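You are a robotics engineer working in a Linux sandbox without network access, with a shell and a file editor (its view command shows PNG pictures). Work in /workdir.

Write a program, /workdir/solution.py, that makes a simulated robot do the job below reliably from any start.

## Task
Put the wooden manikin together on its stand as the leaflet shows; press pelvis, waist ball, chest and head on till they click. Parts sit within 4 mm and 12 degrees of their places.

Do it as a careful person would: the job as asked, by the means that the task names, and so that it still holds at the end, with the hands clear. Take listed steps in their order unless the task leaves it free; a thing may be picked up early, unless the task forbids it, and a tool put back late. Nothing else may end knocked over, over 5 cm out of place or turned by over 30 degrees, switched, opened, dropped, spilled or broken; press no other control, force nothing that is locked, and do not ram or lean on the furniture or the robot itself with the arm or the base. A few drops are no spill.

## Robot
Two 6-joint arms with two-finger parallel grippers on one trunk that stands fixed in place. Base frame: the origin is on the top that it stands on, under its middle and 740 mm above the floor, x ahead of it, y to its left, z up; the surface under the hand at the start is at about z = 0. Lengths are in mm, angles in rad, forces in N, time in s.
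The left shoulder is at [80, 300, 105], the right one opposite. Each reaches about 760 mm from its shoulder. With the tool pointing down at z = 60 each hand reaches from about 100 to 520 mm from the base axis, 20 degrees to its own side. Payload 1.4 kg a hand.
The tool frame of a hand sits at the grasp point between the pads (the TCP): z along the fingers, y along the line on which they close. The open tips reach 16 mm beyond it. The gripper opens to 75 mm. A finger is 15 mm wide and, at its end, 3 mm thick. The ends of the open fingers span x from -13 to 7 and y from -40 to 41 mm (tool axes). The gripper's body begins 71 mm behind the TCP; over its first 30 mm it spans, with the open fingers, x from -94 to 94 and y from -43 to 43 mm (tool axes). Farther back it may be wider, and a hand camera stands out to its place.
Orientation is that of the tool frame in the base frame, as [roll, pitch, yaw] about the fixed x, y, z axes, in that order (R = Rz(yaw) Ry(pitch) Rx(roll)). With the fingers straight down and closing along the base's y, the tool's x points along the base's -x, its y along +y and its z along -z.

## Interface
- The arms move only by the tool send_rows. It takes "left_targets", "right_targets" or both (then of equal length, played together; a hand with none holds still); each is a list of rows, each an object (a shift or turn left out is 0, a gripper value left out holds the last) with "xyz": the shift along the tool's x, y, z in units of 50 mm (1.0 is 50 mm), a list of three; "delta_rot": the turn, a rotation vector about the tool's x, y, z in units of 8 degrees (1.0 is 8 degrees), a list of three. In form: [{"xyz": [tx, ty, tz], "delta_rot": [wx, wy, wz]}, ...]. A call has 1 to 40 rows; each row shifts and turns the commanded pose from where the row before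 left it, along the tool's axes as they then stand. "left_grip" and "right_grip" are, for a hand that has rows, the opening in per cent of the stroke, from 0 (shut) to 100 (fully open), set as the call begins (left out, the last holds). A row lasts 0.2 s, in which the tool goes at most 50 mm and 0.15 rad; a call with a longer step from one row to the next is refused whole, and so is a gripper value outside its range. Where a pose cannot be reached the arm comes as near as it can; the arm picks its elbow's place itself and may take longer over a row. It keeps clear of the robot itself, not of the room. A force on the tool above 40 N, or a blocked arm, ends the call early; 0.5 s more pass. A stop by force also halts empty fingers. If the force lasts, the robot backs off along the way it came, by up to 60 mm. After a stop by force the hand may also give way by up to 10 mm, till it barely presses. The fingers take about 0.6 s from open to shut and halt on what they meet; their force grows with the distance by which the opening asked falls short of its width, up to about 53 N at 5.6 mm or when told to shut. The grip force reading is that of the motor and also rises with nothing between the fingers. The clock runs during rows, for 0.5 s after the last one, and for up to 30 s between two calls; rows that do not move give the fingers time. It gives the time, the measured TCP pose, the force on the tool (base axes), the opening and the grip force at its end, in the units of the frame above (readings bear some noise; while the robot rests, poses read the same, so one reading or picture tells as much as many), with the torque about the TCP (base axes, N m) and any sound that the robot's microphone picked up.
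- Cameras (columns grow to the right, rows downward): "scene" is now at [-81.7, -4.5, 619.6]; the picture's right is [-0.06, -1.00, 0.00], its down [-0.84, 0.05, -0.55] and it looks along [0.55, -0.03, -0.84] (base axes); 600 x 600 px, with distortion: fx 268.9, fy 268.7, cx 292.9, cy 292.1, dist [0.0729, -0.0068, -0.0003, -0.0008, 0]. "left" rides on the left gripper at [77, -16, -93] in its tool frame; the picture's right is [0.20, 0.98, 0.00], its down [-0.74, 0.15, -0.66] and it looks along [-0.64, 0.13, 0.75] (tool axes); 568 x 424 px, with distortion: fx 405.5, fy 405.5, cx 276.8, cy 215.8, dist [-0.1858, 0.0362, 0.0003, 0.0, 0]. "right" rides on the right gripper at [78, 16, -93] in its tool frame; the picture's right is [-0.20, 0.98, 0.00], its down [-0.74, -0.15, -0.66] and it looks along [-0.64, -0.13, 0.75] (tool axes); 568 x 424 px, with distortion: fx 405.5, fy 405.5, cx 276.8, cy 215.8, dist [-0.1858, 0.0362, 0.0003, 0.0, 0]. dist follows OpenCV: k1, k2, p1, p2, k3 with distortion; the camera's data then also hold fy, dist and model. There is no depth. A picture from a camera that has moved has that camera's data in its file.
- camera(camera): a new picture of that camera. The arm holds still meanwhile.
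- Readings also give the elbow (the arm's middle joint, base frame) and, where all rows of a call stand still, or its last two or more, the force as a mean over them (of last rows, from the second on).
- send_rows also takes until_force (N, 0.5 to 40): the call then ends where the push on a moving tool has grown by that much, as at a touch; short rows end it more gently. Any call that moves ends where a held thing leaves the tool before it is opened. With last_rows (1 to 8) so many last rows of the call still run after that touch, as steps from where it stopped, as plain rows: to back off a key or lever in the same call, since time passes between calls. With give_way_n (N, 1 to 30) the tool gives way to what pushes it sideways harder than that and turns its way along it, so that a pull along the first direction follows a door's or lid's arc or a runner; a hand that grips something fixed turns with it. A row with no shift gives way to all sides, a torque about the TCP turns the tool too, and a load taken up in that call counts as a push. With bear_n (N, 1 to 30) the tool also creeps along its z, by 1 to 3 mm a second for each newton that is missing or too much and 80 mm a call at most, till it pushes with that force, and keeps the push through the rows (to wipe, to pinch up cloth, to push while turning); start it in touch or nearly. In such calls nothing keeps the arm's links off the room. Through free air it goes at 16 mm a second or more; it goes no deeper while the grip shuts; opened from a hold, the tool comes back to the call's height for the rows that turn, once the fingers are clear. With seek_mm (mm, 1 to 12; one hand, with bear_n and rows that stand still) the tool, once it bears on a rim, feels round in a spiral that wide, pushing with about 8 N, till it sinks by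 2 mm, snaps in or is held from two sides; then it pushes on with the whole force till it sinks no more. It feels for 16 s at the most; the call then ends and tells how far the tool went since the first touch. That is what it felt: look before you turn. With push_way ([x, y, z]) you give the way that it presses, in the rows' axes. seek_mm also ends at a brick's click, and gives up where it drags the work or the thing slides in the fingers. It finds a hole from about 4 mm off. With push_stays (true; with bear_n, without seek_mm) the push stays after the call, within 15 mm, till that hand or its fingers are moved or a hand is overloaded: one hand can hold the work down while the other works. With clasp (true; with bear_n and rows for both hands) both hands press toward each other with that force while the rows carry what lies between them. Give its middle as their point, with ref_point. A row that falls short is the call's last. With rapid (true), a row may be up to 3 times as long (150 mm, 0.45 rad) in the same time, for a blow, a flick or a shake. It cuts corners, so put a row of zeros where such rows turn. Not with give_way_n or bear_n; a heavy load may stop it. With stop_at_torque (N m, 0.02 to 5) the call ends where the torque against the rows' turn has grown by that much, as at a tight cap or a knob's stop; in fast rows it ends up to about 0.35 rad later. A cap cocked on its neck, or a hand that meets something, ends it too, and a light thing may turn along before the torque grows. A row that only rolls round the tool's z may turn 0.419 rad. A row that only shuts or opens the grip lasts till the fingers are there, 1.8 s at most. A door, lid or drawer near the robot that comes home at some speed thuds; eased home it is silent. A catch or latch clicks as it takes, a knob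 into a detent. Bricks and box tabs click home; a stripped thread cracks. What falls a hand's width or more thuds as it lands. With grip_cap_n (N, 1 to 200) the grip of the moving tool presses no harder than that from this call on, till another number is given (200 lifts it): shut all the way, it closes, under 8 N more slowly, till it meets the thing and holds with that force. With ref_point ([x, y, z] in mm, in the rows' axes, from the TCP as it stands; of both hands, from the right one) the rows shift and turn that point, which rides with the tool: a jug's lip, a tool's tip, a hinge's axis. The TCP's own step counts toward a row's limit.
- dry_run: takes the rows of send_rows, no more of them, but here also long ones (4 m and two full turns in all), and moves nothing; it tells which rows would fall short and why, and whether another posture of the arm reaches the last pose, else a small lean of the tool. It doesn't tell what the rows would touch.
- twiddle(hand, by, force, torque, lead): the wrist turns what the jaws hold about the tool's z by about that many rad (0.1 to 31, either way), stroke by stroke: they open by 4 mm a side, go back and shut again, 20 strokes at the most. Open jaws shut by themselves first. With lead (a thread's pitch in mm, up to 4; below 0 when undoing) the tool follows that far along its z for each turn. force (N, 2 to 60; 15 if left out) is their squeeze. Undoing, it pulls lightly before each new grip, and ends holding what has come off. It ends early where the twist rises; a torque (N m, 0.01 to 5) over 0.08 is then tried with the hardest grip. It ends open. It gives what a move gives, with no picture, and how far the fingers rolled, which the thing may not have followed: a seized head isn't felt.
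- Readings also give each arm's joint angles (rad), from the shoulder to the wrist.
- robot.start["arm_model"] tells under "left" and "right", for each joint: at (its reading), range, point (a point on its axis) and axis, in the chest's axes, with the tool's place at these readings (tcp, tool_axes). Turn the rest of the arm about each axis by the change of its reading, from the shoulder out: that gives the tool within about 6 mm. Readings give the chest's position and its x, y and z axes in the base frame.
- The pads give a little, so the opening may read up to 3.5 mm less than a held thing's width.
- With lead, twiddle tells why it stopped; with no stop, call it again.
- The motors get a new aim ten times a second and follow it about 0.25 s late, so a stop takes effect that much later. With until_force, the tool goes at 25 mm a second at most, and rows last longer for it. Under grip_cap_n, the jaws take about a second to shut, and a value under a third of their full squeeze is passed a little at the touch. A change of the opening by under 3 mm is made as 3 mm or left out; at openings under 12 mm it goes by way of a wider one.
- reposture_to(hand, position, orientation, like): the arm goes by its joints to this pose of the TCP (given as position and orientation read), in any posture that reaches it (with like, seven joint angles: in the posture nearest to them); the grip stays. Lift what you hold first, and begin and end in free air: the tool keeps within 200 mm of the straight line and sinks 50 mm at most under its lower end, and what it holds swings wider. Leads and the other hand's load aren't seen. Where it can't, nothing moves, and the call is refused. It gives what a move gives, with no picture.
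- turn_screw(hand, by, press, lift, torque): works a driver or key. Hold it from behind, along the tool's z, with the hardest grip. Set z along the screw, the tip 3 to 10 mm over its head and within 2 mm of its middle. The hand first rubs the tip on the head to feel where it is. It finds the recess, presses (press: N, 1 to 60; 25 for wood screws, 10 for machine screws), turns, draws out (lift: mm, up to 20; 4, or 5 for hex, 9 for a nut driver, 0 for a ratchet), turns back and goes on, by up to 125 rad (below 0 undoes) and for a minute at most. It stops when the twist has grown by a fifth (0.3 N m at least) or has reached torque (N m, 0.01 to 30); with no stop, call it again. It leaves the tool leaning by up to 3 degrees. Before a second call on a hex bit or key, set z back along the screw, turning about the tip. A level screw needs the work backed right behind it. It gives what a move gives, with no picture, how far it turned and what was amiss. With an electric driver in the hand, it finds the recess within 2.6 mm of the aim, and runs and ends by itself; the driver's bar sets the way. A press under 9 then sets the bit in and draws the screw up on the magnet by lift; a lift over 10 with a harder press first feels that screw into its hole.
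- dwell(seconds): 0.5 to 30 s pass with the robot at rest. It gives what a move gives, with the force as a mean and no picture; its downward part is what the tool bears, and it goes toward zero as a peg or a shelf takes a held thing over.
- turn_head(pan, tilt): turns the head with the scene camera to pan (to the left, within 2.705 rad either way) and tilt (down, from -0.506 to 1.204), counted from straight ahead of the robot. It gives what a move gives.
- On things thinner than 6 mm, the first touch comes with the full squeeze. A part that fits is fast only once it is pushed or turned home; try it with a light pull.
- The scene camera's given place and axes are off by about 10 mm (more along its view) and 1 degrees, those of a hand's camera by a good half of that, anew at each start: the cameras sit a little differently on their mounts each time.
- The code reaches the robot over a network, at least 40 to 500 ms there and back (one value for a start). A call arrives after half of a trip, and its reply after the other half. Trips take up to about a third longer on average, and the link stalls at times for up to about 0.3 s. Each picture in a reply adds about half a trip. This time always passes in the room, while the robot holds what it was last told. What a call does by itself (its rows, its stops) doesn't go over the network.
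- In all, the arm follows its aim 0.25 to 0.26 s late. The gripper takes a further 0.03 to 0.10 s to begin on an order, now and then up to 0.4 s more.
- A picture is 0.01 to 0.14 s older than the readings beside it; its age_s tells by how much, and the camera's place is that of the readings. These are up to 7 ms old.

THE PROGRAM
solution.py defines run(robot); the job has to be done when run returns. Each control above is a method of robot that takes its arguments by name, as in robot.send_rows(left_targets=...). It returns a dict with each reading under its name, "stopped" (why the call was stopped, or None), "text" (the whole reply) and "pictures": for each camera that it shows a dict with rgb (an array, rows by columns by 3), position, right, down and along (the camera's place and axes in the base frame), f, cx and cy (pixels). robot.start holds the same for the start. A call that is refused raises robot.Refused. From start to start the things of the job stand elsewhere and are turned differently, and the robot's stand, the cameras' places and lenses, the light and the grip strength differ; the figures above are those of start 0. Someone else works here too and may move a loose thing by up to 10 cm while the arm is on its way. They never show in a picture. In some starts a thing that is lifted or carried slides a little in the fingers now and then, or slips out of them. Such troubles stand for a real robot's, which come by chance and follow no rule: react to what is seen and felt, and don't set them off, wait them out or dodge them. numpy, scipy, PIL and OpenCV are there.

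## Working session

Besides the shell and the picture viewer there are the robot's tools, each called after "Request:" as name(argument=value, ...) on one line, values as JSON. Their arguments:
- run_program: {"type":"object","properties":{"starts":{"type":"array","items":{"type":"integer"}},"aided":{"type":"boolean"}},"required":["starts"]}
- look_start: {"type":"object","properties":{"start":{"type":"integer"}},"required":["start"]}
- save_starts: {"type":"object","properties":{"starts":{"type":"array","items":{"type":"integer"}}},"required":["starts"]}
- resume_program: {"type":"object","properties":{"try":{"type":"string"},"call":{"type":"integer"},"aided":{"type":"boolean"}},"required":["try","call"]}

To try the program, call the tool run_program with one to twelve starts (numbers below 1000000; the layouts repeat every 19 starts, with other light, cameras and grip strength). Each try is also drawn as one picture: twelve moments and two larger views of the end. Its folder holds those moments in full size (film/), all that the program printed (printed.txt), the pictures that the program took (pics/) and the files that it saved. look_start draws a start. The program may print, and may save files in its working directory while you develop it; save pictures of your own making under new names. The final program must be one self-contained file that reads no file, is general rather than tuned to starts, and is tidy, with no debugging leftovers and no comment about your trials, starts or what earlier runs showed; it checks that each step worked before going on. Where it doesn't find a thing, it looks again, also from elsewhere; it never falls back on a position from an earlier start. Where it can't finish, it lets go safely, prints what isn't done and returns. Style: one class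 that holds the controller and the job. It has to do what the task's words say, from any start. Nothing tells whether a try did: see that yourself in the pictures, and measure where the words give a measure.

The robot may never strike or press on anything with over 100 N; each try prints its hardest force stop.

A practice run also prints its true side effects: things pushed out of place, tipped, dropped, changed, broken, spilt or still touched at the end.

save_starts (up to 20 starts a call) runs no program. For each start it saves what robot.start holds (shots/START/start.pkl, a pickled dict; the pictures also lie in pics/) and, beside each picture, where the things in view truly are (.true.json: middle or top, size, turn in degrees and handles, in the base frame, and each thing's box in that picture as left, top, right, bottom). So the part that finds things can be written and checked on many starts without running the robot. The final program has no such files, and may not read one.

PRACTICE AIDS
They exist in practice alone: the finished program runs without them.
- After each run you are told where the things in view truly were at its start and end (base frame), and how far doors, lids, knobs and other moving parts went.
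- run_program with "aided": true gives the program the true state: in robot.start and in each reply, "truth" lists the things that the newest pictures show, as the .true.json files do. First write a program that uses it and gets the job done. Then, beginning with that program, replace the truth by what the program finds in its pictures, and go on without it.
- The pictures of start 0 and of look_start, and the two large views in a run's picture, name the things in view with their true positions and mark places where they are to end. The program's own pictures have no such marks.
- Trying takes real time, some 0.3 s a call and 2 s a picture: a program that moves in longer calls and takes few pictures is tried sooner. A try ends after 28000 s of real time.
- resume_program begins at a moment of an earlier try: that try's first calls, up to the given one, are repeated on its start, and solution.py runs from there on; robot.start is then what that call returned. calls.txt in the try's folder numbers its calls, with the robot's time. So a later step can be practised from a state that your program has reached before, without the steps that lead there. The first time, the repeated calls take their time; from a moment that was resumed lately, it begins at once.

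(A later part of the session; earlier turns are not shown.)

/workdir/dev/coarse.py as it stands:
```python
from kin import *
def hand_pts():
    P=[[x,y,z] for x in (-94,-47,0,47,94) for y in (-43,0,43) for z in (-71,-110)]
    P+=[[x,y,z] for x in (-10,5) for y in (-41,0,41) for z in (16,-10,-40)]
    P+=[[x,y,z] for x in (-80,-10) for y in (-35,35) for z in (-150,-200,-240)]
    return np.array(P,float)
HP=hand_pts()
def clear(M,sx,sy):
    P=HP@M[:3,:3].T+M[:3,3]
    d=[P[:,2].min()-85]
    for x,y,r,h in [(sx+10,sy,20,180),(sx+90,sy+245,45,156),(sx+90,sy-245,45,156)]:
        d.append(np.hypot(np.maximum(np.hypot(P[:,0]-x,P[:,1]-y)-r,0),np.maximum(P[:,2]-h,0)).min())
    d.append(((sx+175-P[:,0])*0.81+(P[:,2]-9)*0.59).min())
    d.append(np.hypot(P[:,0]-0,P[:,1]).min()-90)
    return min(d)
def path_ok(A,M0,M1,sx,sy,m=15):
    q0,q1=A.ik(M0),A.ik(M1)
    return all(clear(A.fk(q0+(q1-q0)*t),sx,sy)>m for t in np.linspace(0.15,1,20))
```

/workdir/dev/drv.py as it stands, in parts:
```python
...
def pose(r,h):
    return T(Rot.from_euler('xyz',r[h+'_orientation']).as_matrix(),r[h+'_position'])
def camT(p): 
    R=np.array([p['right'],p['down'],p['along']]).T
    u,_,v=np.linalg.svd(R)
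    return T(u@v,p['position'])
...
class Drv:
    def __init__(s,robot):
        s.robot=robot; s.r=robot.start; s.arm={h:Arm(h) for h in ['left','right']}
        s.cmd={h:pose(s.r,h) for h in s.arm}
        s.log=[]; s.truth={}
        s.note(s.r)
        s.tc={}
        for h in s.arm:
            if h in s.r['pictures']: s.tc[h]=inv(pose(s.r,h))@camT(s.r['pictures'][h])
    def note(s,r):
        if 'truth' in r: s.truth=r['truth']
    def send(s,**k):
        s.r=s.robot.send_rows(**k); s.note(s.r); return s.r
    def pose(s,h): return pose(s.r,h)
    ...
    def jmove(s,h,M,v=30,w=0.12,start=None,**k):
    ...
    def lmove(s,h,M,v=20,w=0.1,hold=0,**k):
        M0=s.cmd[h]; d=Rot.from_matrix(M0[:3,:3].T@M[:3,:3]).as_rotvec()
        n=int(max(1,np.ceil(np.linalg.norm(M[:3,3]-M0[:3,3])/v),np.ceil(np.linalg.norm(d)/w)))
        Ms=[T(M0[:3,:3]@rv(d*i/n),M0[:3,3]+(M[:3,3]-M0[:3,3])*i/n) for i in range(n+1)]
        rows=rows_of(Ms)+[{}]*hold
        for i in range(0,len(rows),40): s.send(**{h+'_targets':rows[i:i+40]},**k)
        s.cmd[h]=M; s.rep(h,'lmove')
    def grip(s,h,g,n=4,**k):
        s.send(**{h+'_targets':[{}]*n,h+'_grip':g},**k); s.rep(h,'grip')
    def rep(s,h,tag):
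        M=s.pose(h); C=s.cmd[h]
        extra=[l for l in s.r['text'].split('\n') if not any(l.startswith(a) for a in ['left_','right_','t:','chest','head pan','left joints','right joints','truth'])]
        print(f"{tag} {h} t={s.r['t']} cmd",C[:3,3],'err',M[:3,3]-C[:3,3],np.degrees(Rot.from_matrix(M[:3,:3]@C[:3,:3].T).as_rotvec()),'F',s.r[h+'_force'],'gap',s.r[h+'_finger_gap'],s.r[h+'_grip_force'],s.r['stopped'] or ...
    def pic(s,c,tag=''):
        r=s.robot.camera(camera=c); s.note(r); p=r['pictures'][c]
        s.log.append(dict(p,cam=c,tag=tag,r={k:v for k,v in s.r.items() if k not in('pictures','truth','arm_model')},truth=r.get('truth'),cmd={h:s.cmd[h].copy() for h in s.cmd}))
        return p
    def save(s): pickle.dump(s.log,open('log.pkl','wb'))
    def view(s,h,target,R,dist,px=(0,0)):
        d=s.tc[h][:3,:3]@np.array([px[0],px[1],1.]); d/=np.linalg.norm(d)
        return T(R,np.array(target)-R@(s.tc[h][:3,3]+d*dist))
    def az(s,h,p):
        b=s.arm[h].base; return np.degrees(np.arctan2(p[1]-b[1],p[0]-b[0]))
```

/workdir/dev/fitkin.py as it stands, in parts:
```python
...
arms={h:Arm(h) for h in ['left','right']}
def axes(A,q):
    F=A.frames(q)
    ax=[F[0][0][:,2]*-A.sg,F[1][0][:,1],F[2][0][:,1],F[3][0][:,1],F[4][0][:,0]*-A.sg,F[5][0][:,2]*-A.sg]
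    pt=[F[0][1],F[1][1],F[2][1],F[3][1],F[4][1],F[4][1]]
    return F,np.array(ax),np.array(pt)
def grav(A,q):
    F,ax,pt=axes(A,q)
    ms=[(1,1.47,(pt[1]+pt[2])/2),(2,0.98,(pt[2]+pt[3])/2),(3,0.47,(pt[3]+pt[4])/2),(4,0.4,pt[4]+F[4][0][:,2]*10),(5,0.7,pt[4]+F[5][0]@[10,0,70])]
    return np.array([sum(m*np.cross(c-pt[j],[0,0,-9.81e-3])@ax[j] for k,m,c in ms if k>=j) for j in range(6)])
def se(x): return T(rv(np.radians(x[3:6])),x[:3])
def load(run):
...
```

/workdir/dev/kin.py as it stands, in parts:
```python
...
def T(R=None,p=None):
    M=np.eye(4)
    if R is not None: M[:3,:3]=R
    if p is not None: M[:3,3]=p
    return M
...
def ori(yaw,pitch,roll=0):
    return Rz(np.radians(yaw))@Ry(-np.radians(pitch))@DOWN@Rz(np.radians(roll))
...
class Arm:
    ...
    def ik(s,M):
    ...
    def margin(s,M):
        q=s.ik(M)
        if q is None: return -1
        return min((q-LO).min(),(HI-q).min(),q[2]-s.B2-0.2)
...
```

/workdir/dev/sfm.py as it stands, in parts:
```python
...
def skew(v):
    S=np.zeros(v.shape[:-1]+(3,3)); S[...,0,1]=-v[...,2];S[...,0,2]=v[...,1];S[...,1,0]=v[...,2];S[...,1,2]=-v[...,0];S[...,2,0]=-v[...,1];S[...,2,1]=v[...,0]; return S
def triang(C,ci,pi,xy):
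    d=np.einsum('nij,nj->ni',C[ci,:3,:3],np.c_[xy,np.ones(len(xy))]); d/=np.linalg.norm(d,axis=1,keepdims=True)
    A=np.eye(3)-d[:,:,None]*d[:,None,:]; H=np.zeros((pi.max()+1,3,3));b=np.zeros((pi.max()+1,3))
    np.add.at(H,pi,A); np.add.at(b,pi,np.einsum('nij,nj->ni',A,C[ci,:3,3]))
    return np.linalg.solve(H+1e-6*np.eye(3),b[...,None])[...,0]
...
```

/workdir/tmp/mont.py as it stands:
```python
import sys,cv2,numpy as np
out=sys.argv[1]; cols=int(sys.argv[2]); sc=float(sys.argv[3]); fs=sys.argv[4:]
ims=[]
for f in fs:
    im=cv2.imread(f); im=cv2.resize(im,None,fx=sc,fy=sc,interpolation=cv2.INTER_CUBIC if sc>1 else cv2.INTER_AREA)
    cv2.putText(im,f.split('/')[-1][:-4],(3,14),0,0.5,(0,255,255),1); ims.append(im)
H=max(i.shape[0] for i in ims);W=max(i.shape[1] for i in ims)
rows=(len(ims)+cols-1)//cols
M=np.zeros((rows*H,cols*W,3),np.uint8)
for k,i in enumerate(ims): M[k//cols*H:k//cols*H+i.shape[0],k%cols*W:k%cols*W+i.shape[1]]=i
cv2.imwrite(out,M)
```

```bash
cd /workdir/dev; cat > fitkin2.py <<'EOF'
import sys,pickle
from fitkin import *
def load2(run,src):
    L=[p for p in pickle.load(open(run+'/log.pkl','rb')) if p['cam']!='scene']
    obs,C,X,e,cov=pickle.load(open(run+'/sfm.pkl','rb'))
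    tc={}
    for h in arms:
        a=np.array([inv(pose(p['r'],h))@camT(p) for p in L if p['cam']==h])
        tc[h]=T(Rot.from_matrix(a[:,:3,:3]).mean().as_matrix(),a[:,:3,3].mean(0))
    D=[]
    for i,p in enumerate(L):
        h=p['cam']; A=arms[h]; q=q6(p['r'][h+'_joint angles'])
        qs={'j':q,'t':A.ik(pose(p['r'],h)),'c':A.ik(camT(p)@inv(tc[h]))}
        qs['m']=(qs['j']+qs['t']+qs['c'])/3
        k=(obs[:,0]==i)&(e<1)
        if k.sum()<45: continue
        P=X[obs[k,1].astype(int)]; P=(P-C[i,:3,3])@C[i,:3,:3]
        J=np.zeros((len(P),2,3));J[:,0,0]=J[:,1,1]=1/P[:,2];J[:,:,2]=-P[:,:2]/P[:,2:]**2;J*=400
        J=np.concatenate([-J,J@skew(P)],2).reshape(-1,6); H=J.T@J/len(P)
        prev=q6(L[i-1]['r'][h+'_joint angles'])
        F,ax,pt=axes(A,q); M=pose(p['r'],h)
        te=np.array([(np.cross(M[:3,3]-pt[j],p['r'][h+'_force'])/1000+p['r'][h+'_moment'])@ax[j] for j in range(6)])
        D.append(dict(h=h,q=qs[src],qs=qs,C=C[i],tau=grav(A,q),dirn=np.tanh((q-prev)/0.01),te=te,lag=np.degrees(A.ik(p['cmd'][h])-q),W=np.linalg.cholesky(H).T))
    return D,tc
for run in sys.argv[1:]:
  for src,use in [('j',[]),('t',[]),('c',[]),('m',[]),('t',['tau','dirn']),('c',['tau','dirn']),('m',['tau','dirn']),('m',['tau','lag']),('m',['tau','te']),('m',['tau','dirn','te'])]:
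    D,tc=load2(run,src)
    if src=='j': print(*[np.degrees(np.std([d['qs'][a]-d['qs'][b] for d in D],0)) for a,b in ['jt','jc','tc']])
    def res(x,prior=True):
        G=se(x[:6]); r=[]; z=x[31:].reshape(-1,6)
        for d in D:
            y=x[7:31].reshape(2,-1)[int(d['h']=='right')]
            q=d['q']+np.radians(y[6:12]+sum(z[i]*d[u] for i,u in enumerate(use)))
            P=arms[d['h']].fk(q)@tc[d['h']]@se(y[:6])
            C=d['C'].copy(); C[:3,3]=(C[:3,3]-[350,0,100])*(1+x[6]/100)+[350,0,100]; C=G@C
            E=inv(C)@P
            r.append(d['W']@np.r_[E[:3,3],Rot.from_matrix(E[:3,:3]).as_rotvec()])
        r=np.array(r)
        return np.r_[r.ravel(),x*0.05] if prior else r
    s=least_squares(res,np.zeros(31+6*len(use)),method='lm')
    r=res(s.x,False); print(src,use,'rms px',np.sqrt((r**2).sum(1).mean()).round(2),*s.x[31:].reshape(-1,6))
EOF
python3 fitkin2.py ../runs/005_start0 ../runs/005_start6
```

```text
[0.04 0.05 0.06 0.05 0.05 0.06] [0.05 0.04 0.06 0.05 0.04 0.05] [0.05 0.05 0.06 0.06 0.05 0.06]
j [] rms px 1.45
t [] rms px 1.33
c [] rms px 1.3
m [] rms px 1.3
t ['tau', 'dirn'] rms px 0.61 [ 0.    0.04  0.05  0.34  0.83 -2.28] [-0.13 -0.01 -0.    0.   -0.06 -0.04]
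c ['tau', 'dirn'] rms px 0.57 [ 0.    0.03  0.14  0.14  0.71 -0.84] [-0.12 -0.01  0.    0.01 -0.06 -0.01]
m ['tau', 'dirn'] rms px 0.57 [ 0.    0.04  0.1   0.24  0.84 -1.11] [-0.12 -0.01 -0.    0.01 -0.06 -0.02]
m ['tau', 'lag'] rms px 1.01 [ 0.    0.04  0.18 -0.05  0.72 -2.46] [-0.3   0.02  0.02 -0.01 -0.1  -0.4 ]
m ['tau', 'te'] rms px 1.13 [ 0.    0.04  0.15 -0.01  0.8  -3.71] [ 0.2  -0.01 -0.   -0.02  0.03  0.54]
m ['tau', 'dirn', 'te'] rms px 0.56 [ 0.    0.04  0.08  0.28  0.89 -1.01] [-0.12 -0.01 -0.    0.   -0.06 -0.02] [-0.   -0.08  0.05 -0.07  0.07  0.02]
[0.04 0.06 0.07 0.06 0.05 0.05] [0.04 0.05 0.06 0.06 0.05 0.04] [0.04 0.05 0.08 0.07 0.06 0.05]
j [] rms px 1.27
t [] rms px 1.22
c [] rms px 1.2
m [] rms px 1.18
t ['tau', 'dirn'] rms px 0.62 [ 0.    0.04  0.17 -0.04  0.68  1.58] [-0.11 -0.02 -0.    0.01 -0.05 -0.03]
c ['tau', 'dirn'] rms px 0.56 [ 0.    0.05  0.15 -0.03  0.66  1.81] [-0.11 -0.01 -0.   -0.   -0.06 -0.03]
m ['tau', 'dirn'] rms px 0.57 [ 0.    0.04  0.17 -0.08  0.62  2.17] [-0.11 -0.01 -0.   -0.   -0.05 -0.03]
m ['tau', 'lag'] rms px 0.9 [ 0.    0.04  0.14 -0.1   0.6   0.06] [-0.24 -0.01  0.01  0.02 -0.09 -0.11]
m ['tau', 'te'] rms px 0.89 [ 0.    0.04  0.12 -0.1   0.69 -0.83] [ 0.19  0.01 -0.01  0.    0.12 -0.72]
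m ['tau', 'dirn', 'te'] rms px 0.54 [ 0.    0.04  0.15 -0.03  0.7   0.8 ] [-0.1  -0.01 -0.   -0.   -0.06 -0.03] [ 0.05 -0.05  0.05 -0.08  0.1  -0.37]
```

```bash
cd /workdir/dev; cat > calib.py <<'EOF'
import pickle,sys
from fitkin import *
import scipy.sparse as S
SAG=np.radians([0,0.04,0.13,0.1,0.7,0]); PLAY=np.radians([0.115,0.01,0,0,0.055,0.02])
def trueq(A,q,dirn,y): return q+y[6:]+SAG*grav(A,q)-PLAY*dirn
def se6(y): return T(rv(y[3:6]),y[:3])
def calibrate(L,obs,tc,dirn,sched=[60]*3+[20]*2+[8]*2+[3]*2+[1]*4+[0.6]*4):
    th=np.zeros((2,12)); n=len(L)
    side=[int(p['cam']=='right') for p in L]
    qs=[arms[p['cam']].ik(camT(p)@inv(tc[p['cam']])) for p in L]
    C=np.array([camT(p) for p in L]); ci=obs[:,0].astype(int);pi=obs[:,1].astype(int);xy=obs[:,2:]
    X=triang(C,ci,pi,xy); nx=len(X)
    pw=np.tile([1/4**2,1/4**2,1/8**2]+[1/0.015**2]*3+[1/0.03**2]*6,2)
    cw=np.tile([1/0.25**2]*3+[1/0.0008**2]*3,n)
    for c in sched:
        R=C[ci,:3,:3]; D=X[pi]-C[ci,:3,3]; P=np.einsum('nji,nj->ni',R,D); bad=P[:,2]<50; P[bad,2]=50
        e=(P[:,:2]/P[:,2:]-xy)*400; w=1/(1+(e**2).sum(1)/c**2)/max(0.35,c/3)**2; w[bad]=0
        J=np.zeros((len(P),2,3));J[:,0,0]=J[:,1,1]=1/P[:,2];J[:,:,2]=-P[:,:2]/P[:,2:]**2;J*=400
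        Jx=J@R.transpose(0,2,1)*np.sqrt(w)[:,None,None]; Jc=np.concatenate([-Jx,Jx@skew(D)],2); r=(e*np.sqrt(w)[:,None]).ravel()
        rows=np.arange(2*len(P)).reshape(-1,2,1)
        A=S.csr_matrix((Jc.ravel(),(np.broadcast_to(rows,Jc.shape).ravel(),np.broadcast_to(ci[:,None,None]*6+np.arange(6),Jc.shape).ravel())),shape=(len(r),6*n))
        B=S.csr_matrix((Jx.ravel(),(np.broadcast_to(rows,Jx.shape).ravel(),np.broadcast_to(pi[:,None,None]*3+np.arange(3),Jx.shape).ravel())),shape=(len(r),3*nx))
        V=np.zeros((nx,3,3));np.add.at(V,pi,Jx.transpose(0,2,1)@Jx); Vi=S.bsr_matrix((np.linalg.inv(V+1e-6*np.eye(3)),np.arange(nx),np.arange(nx+1))).tocsr()
        W=A.T@B
        H=np.zeros((6*n+24,6*n+24)); g=np.zeros(6*n+24)
        H[:6*n,:6*n]=(A.T@A-W@Vi@W.T).toarray(); g[:6*n]=A.T@r-W@(Vi@(B.T@r))
        Jk=np.c_[np.eye(6*n),np.zeros((6*n,24))]; dev=[]
        for i,p in enumerate(L):
            a=arms[p['cam']]; y=th[side[i]]; q=trueq(a,qs[i],dirn[i],y); F,ax,pt=axes(a,q)
            M=T(*F[-1])@tc[p['cam']]@se6(y)
            dev+=[*C[i,:3,3]-M[:3,3],*Rot.from_matrix(C[i,:3,:3]@M[:3,:3].T).as_rotvec()]
            k=6*n+12*side[i]
            Jk[6*i:6*i+3,k:k+3]=-M[:3,:3]; Jk[6*i+3:6*i+6,k+3:k+6]=-M[:3,:3]
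            Jk[6*i:6*i+6,k+6:k+12]=-np.r_[np.cross(ax,M[:3,3]-pt).T,ax.T]
        H+=Jk.T@(cw[:,None]*Jk); g+=Jk.T@(cw*dev)
        H[6*n:,6*n:]+=np.diag(pw); g[6*n:]+=pw*th.ravel()
        d=-np.linalg.solve(H,g); dc=d[:6*n]; X+=(-Vi@(B.T@r+W.T@dc)).reshape(-1,3); dc=dc.reshape(-1,6); th+=d[6*n:].reshape(2,12)
        C[:,:3,3]+=dc[:,:3]; C[:,:3,:3]=Rot.from_rotvec(dc[:,3:]).as_matrix()@C[:,:3,:3]
    return th,C,X,np.linalg.norm(e,axis=1),np.linalg.inv(H)[6*n:,6*n:]
if __name__=='__main__':
  for run in sys.argv[1:]:
    L=[p for p in pickle.load(open(run+'/log.pkl','rb')) if p['cam']!='scene']
    obs=pickle.load(open(run+'/sfm.pkl','rb'))[0]
    tc={}
    for h in arms:
        a=np.array([inv(pose(p['r'],h))@camT(p) for p in L if p['cam']==h])
        tc[h]=T(Rot.from_matrix(a[:,:3,:3]).mean().as_matrix(),a[:,:3,3].mean(0))
    dirn=[np.tanh((q6(p['r'][p['cam']+'_joint angles'])-q6(L[i-1]['r'][p['cam']+'_joint angles']))/0.01) for i,p in enumerate(L)]
    th,C,X,e,cov=calibrate(L,obs,tc,dirn)
    sc=np.r_[1,1,1,[57.3]*9]
    print(th*sc,np.median(e)); print(np.sqrt(np.diag(cov)).reshape(2,12)*sc)
    pickle.dump(dict(th=th,tc=tc,C=C,X=X),open(run+'/cal.pkl','wb'))
    good=np.bincount(obs[:,1].astype(int),e<1)>4
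    z=X[good,2]; print(np.histogram(z,np.arange(-3,13,1))[0])
    print({h:tc[h].round(5).tolist() for h in tc})
EOF
python3 calib.py ../runs/005_start0 ../runs/005_start6
```

```text
[[-0.4  -5.9  -7.27  0.05  0.39 -0.12  2.05  0.46 -0.69 -2.27  0.15  1.72]
 [-3.25  1.56 12.64  0.43 -0.24  0.41 -1.17  0.37 -0.3   2.39  2.42  0.58]] 0.27695371941921487
[[1.6  0.21 0.21 0.02 0.46 0.53 0.03 0.04 0.07 0.07 0.02 0.7 ]
 [1.41 0.21 0.2  0.02 0.47 0.55 0.03 0.03 0.08 0.07 0.02 0.72]]
[2 1 1 1 3 2 2 2 5 3 2 2 0 2 3]
{'left': [[0.20309, -0.73803, -0.64348, 76.23852], [0.97916, 0.15326, 0.13325, -16.04951], [0.00028, -0.65713, 0.75378, -92.94116], [0.0, 0.0, 0.0, 1.0]], 'right': [[-0.20231, -0.73873, -0.64292, 76.92139], [0.97932, -0.15211, -0.13339, 17.12662], [0.00075, -0.65661, 0.75423, -94.25515], [0.0, 0.0, 0.0, 1.0]]}
[[-4.01 -1.46  0.3   0.13  0.12 -0.02  0.55  0.47 -0.82 -0.4   1.02  1.97]
 [-5.05 -2.27 -0.48 -0.82  0.22  0.56 -0.68  0.48 -0.24 -0.35 -1.07 -0.8 ]] 0.2666721692968972
[[1.52 0.22 0.21 0.02 0.47 0.54 0.03 0.04 0.08 0.07 0.02 0.71]
 [1.54 0.22 0.21 0.02 0.47 0.53 0.03 0.03 0.08 0.07 0.02 0.71]]
[1 0 2 3 1 2 5 4 2 1 6 2 2 0 2]
{'left': [[0.20307, -0.73915, -0.6422, 76.26471], [0.97916, 0.15389, 0.1325, -16.07905], [0.00089, -0.65572, 0.755, -92.96532], [0.0, 0.0, 0.0, 1.0]], 'right': [[-0.20332, -0.73924, -0.64201, 76.89703], [0.97911, -0.1537, -0.1331, 17.15571], [-0.00028, -0.65566, 0.75505, -94.26403], [0.0, 0.0, 0.0, 1.0]]}
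```

```bash
cd /workdir; python3 - <<'EOF'
import re
s=open('dev/drv.py').read()
s=s.replace("print(f\"{tag}","s.say(f\"{tag}").replace("    def note(s,r):","    def say(s,*a): print(*a,file=s.out,flush=True)\n    def note(s,r):").replace("s.log=[]; s.truth={}","s.log=[]; s.truth={}; s.out=open('log.txt','w'); s.dirn={h:np.zeros(6) for h in s.arm}")
s=s.replace("        s.r=s.robot.send_rows(**k); s.note(s.r); return s.r","""        q0={h:s.q(h) for h in s.arm}
        s.r=s.robot.send_rows(**k); s.note(s.r)
        for h in s.arm: s.dirn[h]=np.clip(s.dirn[h]+(s.q(h)-q0[h])/0.003,-1,1)
        return s.r""").replace("cmd={h:","dirn={h:s.dirn[h].copy() for h in s.arm},cmd={h:")
open('dev/drv.py','w').write(s)
EOF
cat > solution.py <<'EOF'
import sys; sys.path.insert(0,'/workdir/dev')
from drv import *
from coarse import *
def run(robot):
    d=Drv(robot); rng=np.random.default_rng(2)
    home={'left':T(ori(-10,70),[330,300,400]),'right':T(ori(10,70),[250,-330,400])}
    for h in home:
        d.lmove(h,T(p=[-30,0,25])@d.cmd[h]); d.jmove(h,home[h])
    for g in [100,80,60,40,20,0,100]:
        for h in home: d.grip(h,g,n=5); d.pic(h,'own')
    for yaw,pit,roll in [(-35,90,0),(-35,90,90),(-35,90,-90),(-35,90,45),(-35,90,-45),(-90,90,0),(-90,90,90),(10,90,0),(10,90,-90),(-35,50,0),(-35,50,110),(-35,50,-110),(-35,120,0)]:
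        M=T(ori(yaw,pit,roll)); c=np.array([400,130,430.]); M[:3,3]=c-M[:3,:3]@[-10,0,-60]
        if d.arm['left'].margin(M)<0.03: d.say('skip',yaw,pit,roll); continue
        d.jmove('left',M); d.lmove('left',M)
        for y2,p2,dist in [(55,55,330),(75,40,330)]:
            M2=d.view('right',c,ori(y2,p2),dist,(0,-0.2))
            if d.arm['right'].margin(M2)<0.03: d.say('skip r',y2,p2); continue
            d.jmove('right',M2); d.lmove('right',M2); d.pic('right','other')
    d.save()
EOF
```

```text
(no output)
```

Request:
run_program(starts=[0])

```text
start 0: the program crashed; ended at 0 s after 0 calls; force stops 0; side effects: none; picture: runs/006_start0/film.png
truly, at the start (base frame, mm): manikin foot middle [224.0, 218.0, 25.0], turned 157.0 degrees; manikin shin middle [381.0, 49.0, 44.0], turned -43.0 degrees; manikin thigh middle [231.0, 35.0, 46.0], turned -99.0 degrees; manikin foot middle [468.0, 127.0, 25.0], turned -140.0 degrees; manikin shin middle [215.0, 95.0, 44.0], turned -165.0 degrees; manikin thigh middle [221.0, -139.0, 46.0], turned 63.0 degrees; manikin arm middle [425.0, 211.0, 88.0], turned 90.0 degrees; manikin arm middle [425.0, -281.0, 88.0], turned -90.0 degrees; manikin pelvis middle [148.0, -69.0, 21.0], turned -13.0 degrees; manikin waist ball middle [307.0, -177.0, 26.0], turned -152.0 degrees; manikin chest middle [440.0, -23.0, 27.0], turned 173.0 degrees; manikin head middle [196.0, -292.0, 17.0], turned -118.0 degrees; folded orange t-shirt middle [335.0, 432.0, 31.0], turned -89.0 degrees; folded orange t-shirt middle [343.0, 437.0, 10.0], turned -91.0 degrees; blue towel middle [329.0, -541.0, 27.0], its own corners [[376.0, -579.0, 7.0], [429.0, -474.0, 9.0], [271.0, -449.0, 7.0], [244.0, -633.0,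 50.0]], 24% lying open; white tray middle [370.0, -540.0, 13.0], turned -90.0 degrees
truly, at the end (base frame, mm): manikin foot middle [224.0, 218.0, 25.0], turned 157.0 degrees; manikin shin middle [381.0, 49.0, 44.0], turned -43.0 degrees; manikin thigh middle [231.0, 35.0, 46.0], turned -99.0 degrees; manikin foot middle [468.0, 127.0, 25.0], turned -140.0 degrees; manikin shin middle [215.0, 95.0, 44.0], turned -165.0 degrees; manikin thigh middle [221.0, -139.0, 46.0], turned 63.0 degrees; manikin arm middle [425.0, 211.0, 88.0], turned 90.0 degrees; manikin arm middle [425.0, -281.0, 88.0], turned -90.0 degrees; manikin pelvis middle [148.0, -69.0, 21.0], turned -13.0 degrees; manikin waist ball middle [307.0, -177.0, 26.0], turned -152.0 degrees; manikin chest middle [440.0, -23.0, 27.0], turned 173.0 degrees; manikin head middle [196.0, -292.0, 17.0], turned -118.0 degrees; folded orange t-shirt middle [335.0, 432.0, 31.0], turned -89.0 degrees; folded orange t-shirt middle [343.0, 437.0, 10.0], turned -91.0 degrees; blue towel middle [329.0, -541.0, 27.0], its own corners [[376.0, -579.0, 7.0], [429.0, -474.0, 9.0], [271.0, -449.0, 7.0], [244.0, -633.0, 50.0]], 24% lying open; white tray middle [370.0, -540.0, 13.0], turned -90.0 degrees
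Traceback (most recent call last):
  File "solution.py", line 2, in <module>
    from drv import *
  File "/workdir/dev/drv.py", line 19
    s.dirn={h:s.dirn[h].copy() for h in s.arm},cmd={h:pose(s.r,h) for h in s.arm}
    ^^^^^^
SyntaxError: cannot assign to attribute here. Maybe you meant '==' instead of '='?
```

```bash
cd /workdir; sed -i 's/s.dirn={h:s.dirn\[h\].copy() for h in s.arm},cmd={h:pose/s.cmd={h:pose/' dev/drv.py; python3 -c "import solution"
```

```text
(no output)
```

Request:
run_program(starts=[0])

```text
start 0: the program ran to its end; ended at 98 s after 56 calls; force stops 0; side effects: none; picture: runs/007_start0/film.png
truly, at the start (base frame, mm): manikin foot middle [224.0, 218.0, 25.0], turned 157.0 degrees; manikin shin middle [381.0, 49.0, 44.0], turned -43.0 degrees; manikin thigh middle [231.0, 35.0, 46.0], turned -99.0 degrees; manikin foot middle [468.0, 127.0, 25.0], turned -140.0 degrees; manikin shin middle [215.0, 95.0, 44.0], turned -165.0 degrees; manikin thigh middle [221.0, -139.0, 46.0], turned 63.0 degrees; manikin arm middle [425.0, 211.0, 88.0], turned 90.0 degrees; manikin arm middle [425.0, -281.0, 88.0], turned -90.0 degrees; manikin pelvis middle [148.0, -69.0, 21.0], turned -13.0 degrees; manikin waist ball middle [307.0, -177.0, 26.0], turned -152.0 degrees; manikin chest middle [440.0, -23.0, 27.0], turned 173.0 degrees; manikin head middle [196.0, -292.0, 17.0], turned -118.0 degrees; folded orange t-shirt middle [335.0, 432.0, 31.0], turned -89.0 degrees; folded orange t-shirt middle [343.0, 437.0, 10.0], turned -91.0 degrees; blue towel middle [329.0, -541.0, 27.0], its own corners [[376.0, -579.0, 7.0], [429.0, -474.0, 9.0], [271.0, -449.0, 7.0], [244.0, -633.0, 50.0]], 24% lying open; white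 tray middle [370.0, -540.0, 13.0], turned -90.0 degrees
truly, at the end (base frame, mm): manikin foot middle [224.0, 218.0, 25.0], turned 157.0 degrees; manikin shin middle [381.0, 49.0, 44.0], turned -43.0 degrees; manikin thigh middle [231.0, 35.0, 46.0], turned -99.0 degrees; manikin foot middle [468.0, 127.0, 25.0], turned -140.0 degrees; manikin shin middle [215.0, 95.0, 44.0], turned -165.0 degrees; manikin thigh middle [221.0, -139.0, 46.0], turned 63.0 degrees; manikin arm middle [425.0, 211.0, 88.0], turned 90.0 degrees; manikin arm middle [425.0, -281.0, 88.0], turned -90.0 degrees; manikin pelvis middle [148.0, -69.0, 21.0], turned -13.0 degrees; manikin waist ball middle [307.0, -177.0, 26.0], turned -152.0 degrees; manikin chest middle [440.0, -23.0, 27.0], turned 173.0 degrees; manikin head middle [196.0, -292.0, 17.0], turned -118.0 degrees; blue towel middle [329.0, -541.0, 27.0], its own corners [[376.0, -579.0, 7.0], [429.0, -474.0, 9.0], [271.0, -449.0, 7.0], [244.0, -633.0, 50.0]], 24% lying open; manikin leaflet middle [607.0, -40.0, 142.0], turned -90.0 degrees
```

```bash
cd /workdir; grep -v "^[jl]move.*  $" runs/007_start0/log.txt | grep -v ^grip| cut -c1-250; grep ^grip runs/007_start0/log.txt | sed 's/.*gap//' | tr '\n' ';'; python3 tmp/mont.py tmp/a.png 3 1 $(ls runs/007_start0/pics/*right.png | tail -n +9 | head -9); python3 tmp/mont.py tmp/b.png 3 0.7 $(ls runs/007_start0/pics/*left.png | tail -n +2 | head -6)
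```

```text
skip r 55 55
skip r 75 40
skip r 55 55
skip r 75 40
skip r 55 55
skip r 75 40
skip r 55 55
skip r 75 40
skip r 55 55
skip r 75 40
skip r 55 55
skip r 75 40
skip r 55 55
skip r 75 40
skip r 55 55
skip r 75 40
skip r 55 55
skip r 75 40
skip -35 50 0
skip r 55 55
skip r 75 40
skip r 55 55
skip r 75 40
skip r 55 55
skip r 75 40
 75.0 0.1  ; 75.0 0.1  ; 60.0 0.1  ; 60.0 0.0  ; 45.0 0.1  ; 45.0 0.0  ; 30.0 0.1  ; 30.0 0.1  ; 15.0 0.1  ; 15.0 0.0  ; 0.0 40.9  ; 0.0 41.0  ; 74.8 0.2  ; 75.0 0.2  ;Traceback (most recent call last):
  File "/workdir/tmp/mont.py", line 7, in <module>
    H=max(i.shape[0] for i in ims);W=max(i.shape[1] for i in ims)
ValueError: max() iterable argument is empty
```

View /workdir/tmp/a.png

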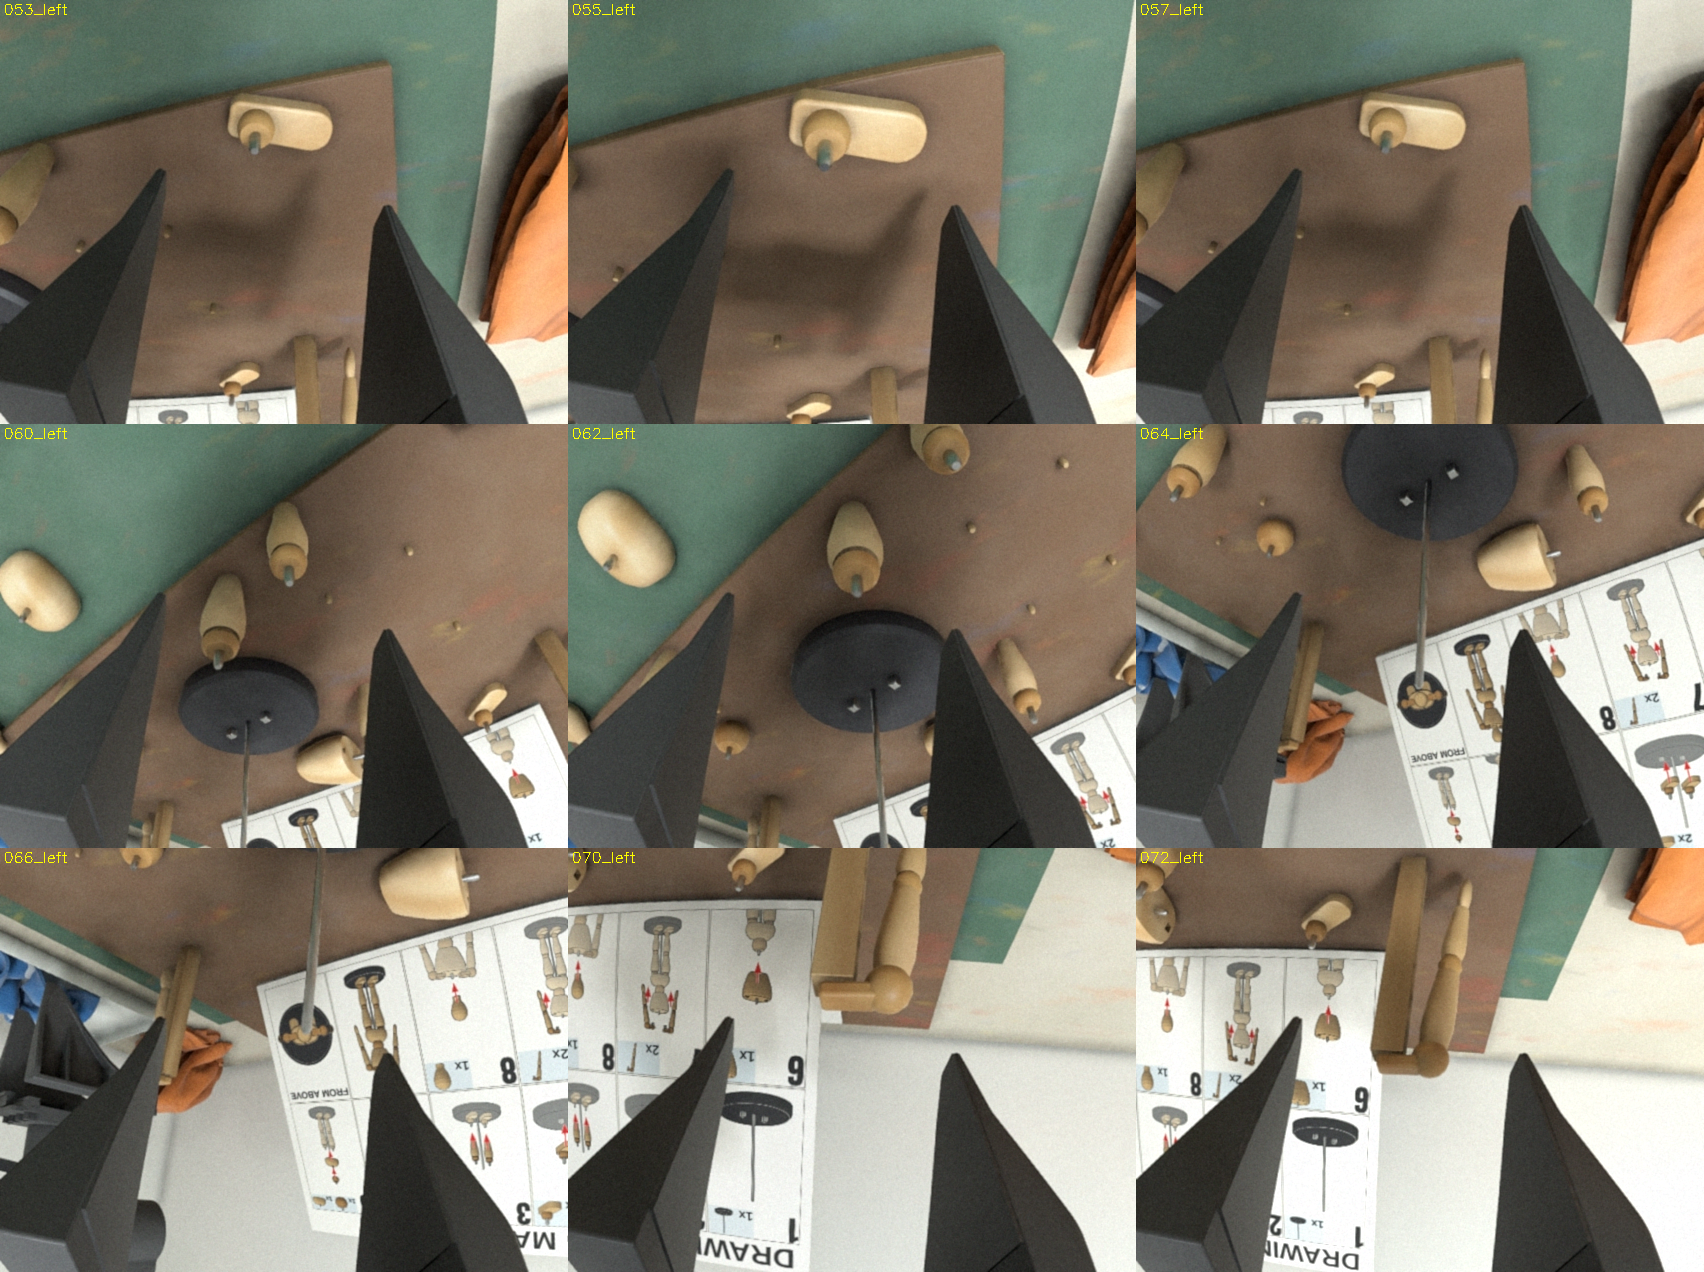

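View /workdir/tmp/b.png

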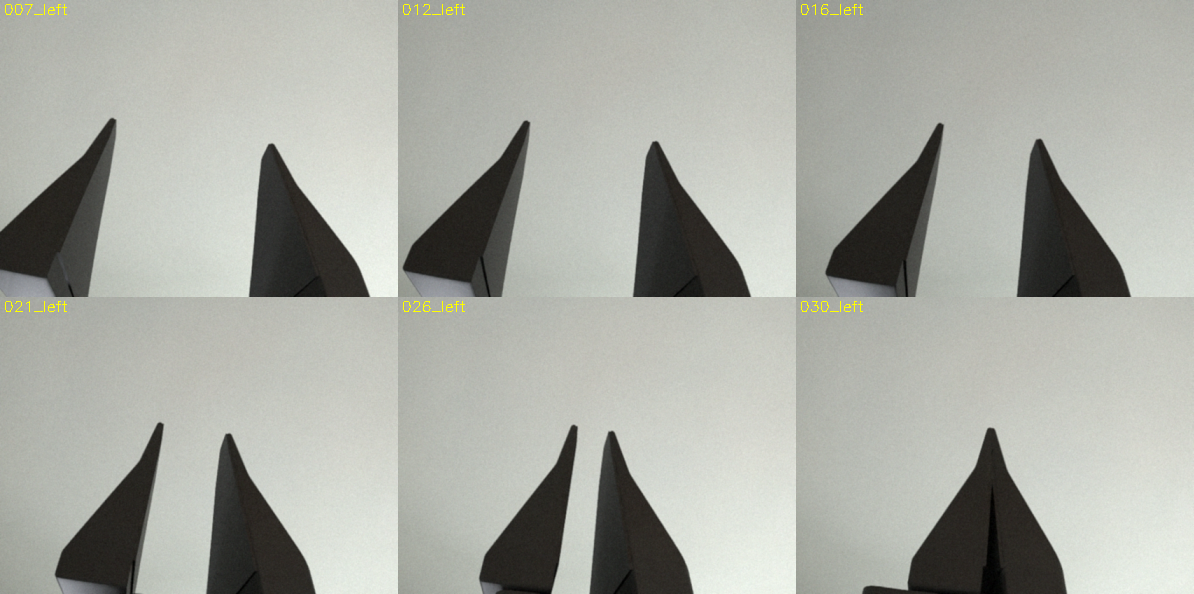

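```bash
cd /workdir; rm tmp/a.png tmp/b.png; cat > solution.py <<'EOF'
import sys; sys.path.insert(0,'/workdir/dev')
from drv import *
from coarse import *
def find_view(d,h,c,rng,dist,want):
    best=None
    for k in range(1500):
        M=d.view(h,c,ori(d.az(h,c)+rng.uniform(-50,50),rng.uniform(0,110),rng.uniform(-100,100)),dist,(0,-0.25))
        if d.arm[h].margin(M)<0.1 or clear(M,335,-40)<30: continue
        v=c-(M@d.tc[h])[:3,3]; s=v@want/np.linalg.norm(v)-0.05*np.abs(d.arm[h].ik(M)-[0.5,0,2,0,1.57,0]).sum()
        if best is None or s>best[0]: best=(s,M)
    return best[1]
def run(robot):
    d=Drv(robot); rng=np.random.default_rng(2)
    home={'left':T(ori(-10,70),[330,300,400]),'right':T(ori(10,70),[250,-330,400])}
    for h in home:
        d.lmove(h,T(p=[-30,0,25])@d.cmd[h]); d.jmove(h,home[h])
    c=np.array([420,130,430.])
    views=[find_view(d,'right',c,rng,310,np.array(w)) for w in [(0.2,1,0),(0.8,0.6,0.3)]]
    for M2 in views:
        d.jmove('right',M2); d.lmove('right',M2)
        for yaw,pit,roll in [(-10,90,0),(-10,90,90),(-10,90,-90),(-10,90,45),(-10,90,-45),(-70,90,0),(-70,90,90),(-35,65,110),(-35,65,-110)]:
            M=T(ori(yaw,pit,roll)); M[:3,3]=c-M[:3,:3]@[-10,0,-60]
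            if d.arm['left'].margin(M)<0.03: d.say('skip',yaw,pit,roll); continue
            d.jmove('left',M); d.lmove('left',M); d.pic('right','other')
    d.save()
EOF
python3 -c "
import solution,pickle,os,types
from solution import *
os.chdir('tmp')
d=Drv(types.SimpleNamespace(start=pickle.load(open('../shots/0/start.pkl','rb'))))
for w in [(0.2,1,0),(0.8,0.6,0.3)]:
    M=find_view(d,'right',np.array([420,130,430.]),np.random.default_rng(2),310,np.array(w)); print(M[:3,3],(M@d.tc['right'])[:3,3],d.arm['right'].ik(M))
"
```

```text
[340.54 -43.26 406.47] [ 329.97 -161.01  372.49] [ 0.86 -0.47  1.96  0.1   1.59 -1.33]
[295.3   -6.29 377.45] [222.39 -73.09 304.28] [ 0.92 -0.46  1.9   0.18  1.62 -0.05]
```

Request:
run_program(starts=[0])

```text
start 0: the program ran to its end; ended at 106 s after 62 calls; force stops 0; side effects: none; picture: runs/008_start0/film.png
truly, at the start (base frame, mm): manikin foot middle [224.0, 218.0, 25.0], turned 157.0 degrees; manikin shin middle [381.0, 49.0, 44.0], turned -43.0 degrees; manikin thigh middle [231.0, 35.0, 46.0], turned -99.0 degrees; manikin foot middle [468.0, 127.0, 25.0], turned -140.0 degrees; manikin shin middle [215.0, 95.0, 44.0], turned -165.0 degrees; manikin thigh middle [221.0, -139.0, 46.0], turned 63.0 degrees; manikin arm middle [425.0, 211.0, 88.0], turned 90.0 degrees; manikin arm middle [425.0, -281.0, 88.0], turned -90.0 degrees; manikin pelvis middle [148.0, -69.0, 21.0], turned -13.0 degrees; manikin waist ball middle [307.0, -177.0, 26.0], turned -152.0 degrees; manikin chest middle [440.0, -23.0, 27.0], turned 173.0 degrees; manikin head middle [196.0, -292.0, 17.0], turned -118.0 degrees; folded orange t-shirt middle [335.0, 432.0, 31.0], turned -89.0 degrees; folded orange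 t-shirt middle [343.0, 437.0, 10.0], turned -91.0 degrees; blue towel middle [329.0, -541.0, 27.0], its own corners [[376.0, -579.0, 7.0], [429.0, -474.0, 9.0], [271.0, -449.0, 7.0], [244.0, -633.0, 50.0]], 24% lying open; white tray middle [370.0, -540.0, 13.0], turned -90.0 degrees
truly, at the end (base frame, mm): manikin foot middle [224.0, 218.0, 25.0], turned 157.0 degrees; manikin shin middle [381.0, 49.0, 44.0], turned -43.0 degrees; manikin thigh middle [231.0, 35.0, 46.0], turned -99.0 degrees; manikin foot middle [468.0, 127.0, 25.0], turned -140.0 degrees; manikin shin middle [215.0, 95.0, 44.0], turned -165.0 degrees; manikin thigh middle [221.0, -139.0, 46.0], turned 63.0 degrees; manikin arm middle [425.0, 211.0, 88.0], turned 90.0 degrees; manikin arm middle [425.0, -281.0, 88.0], turned -90.0 degrees; manikin pelvis middle [148.0, -69.0, 21.0], turned -13.0 degrees; manikin waist ball middle [307.0, -177.0, 26.0], turned -152.0 degrees; manikin chest middle [440.0, -23.0, 27.0], turned 173.0 degrees; manikin head middle [196.0, -292.0, 17.0], turned -118.0 degrees; manikin stand middle [335.0, -40.0, 94.0], turned -90.0 degrees; manikin leaflet middle [607.0, -40.0, 142.0], turned -90.0 degrees; manikin kit board middle [460.0, -40.0, 72.0], turned -90.0 degrees
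```

```bash
cd /workdir; grep -v "^[jl]move.*  $" runs/008_start0/log.txt | grep -v ^grip| cut -c1-250;  python3 tmp/mont.py tmp/a.png 3 1 $(ls runs/008_start0/pics/*right.png | tail -n +2 | head -9)
```

```text
(no output)
```

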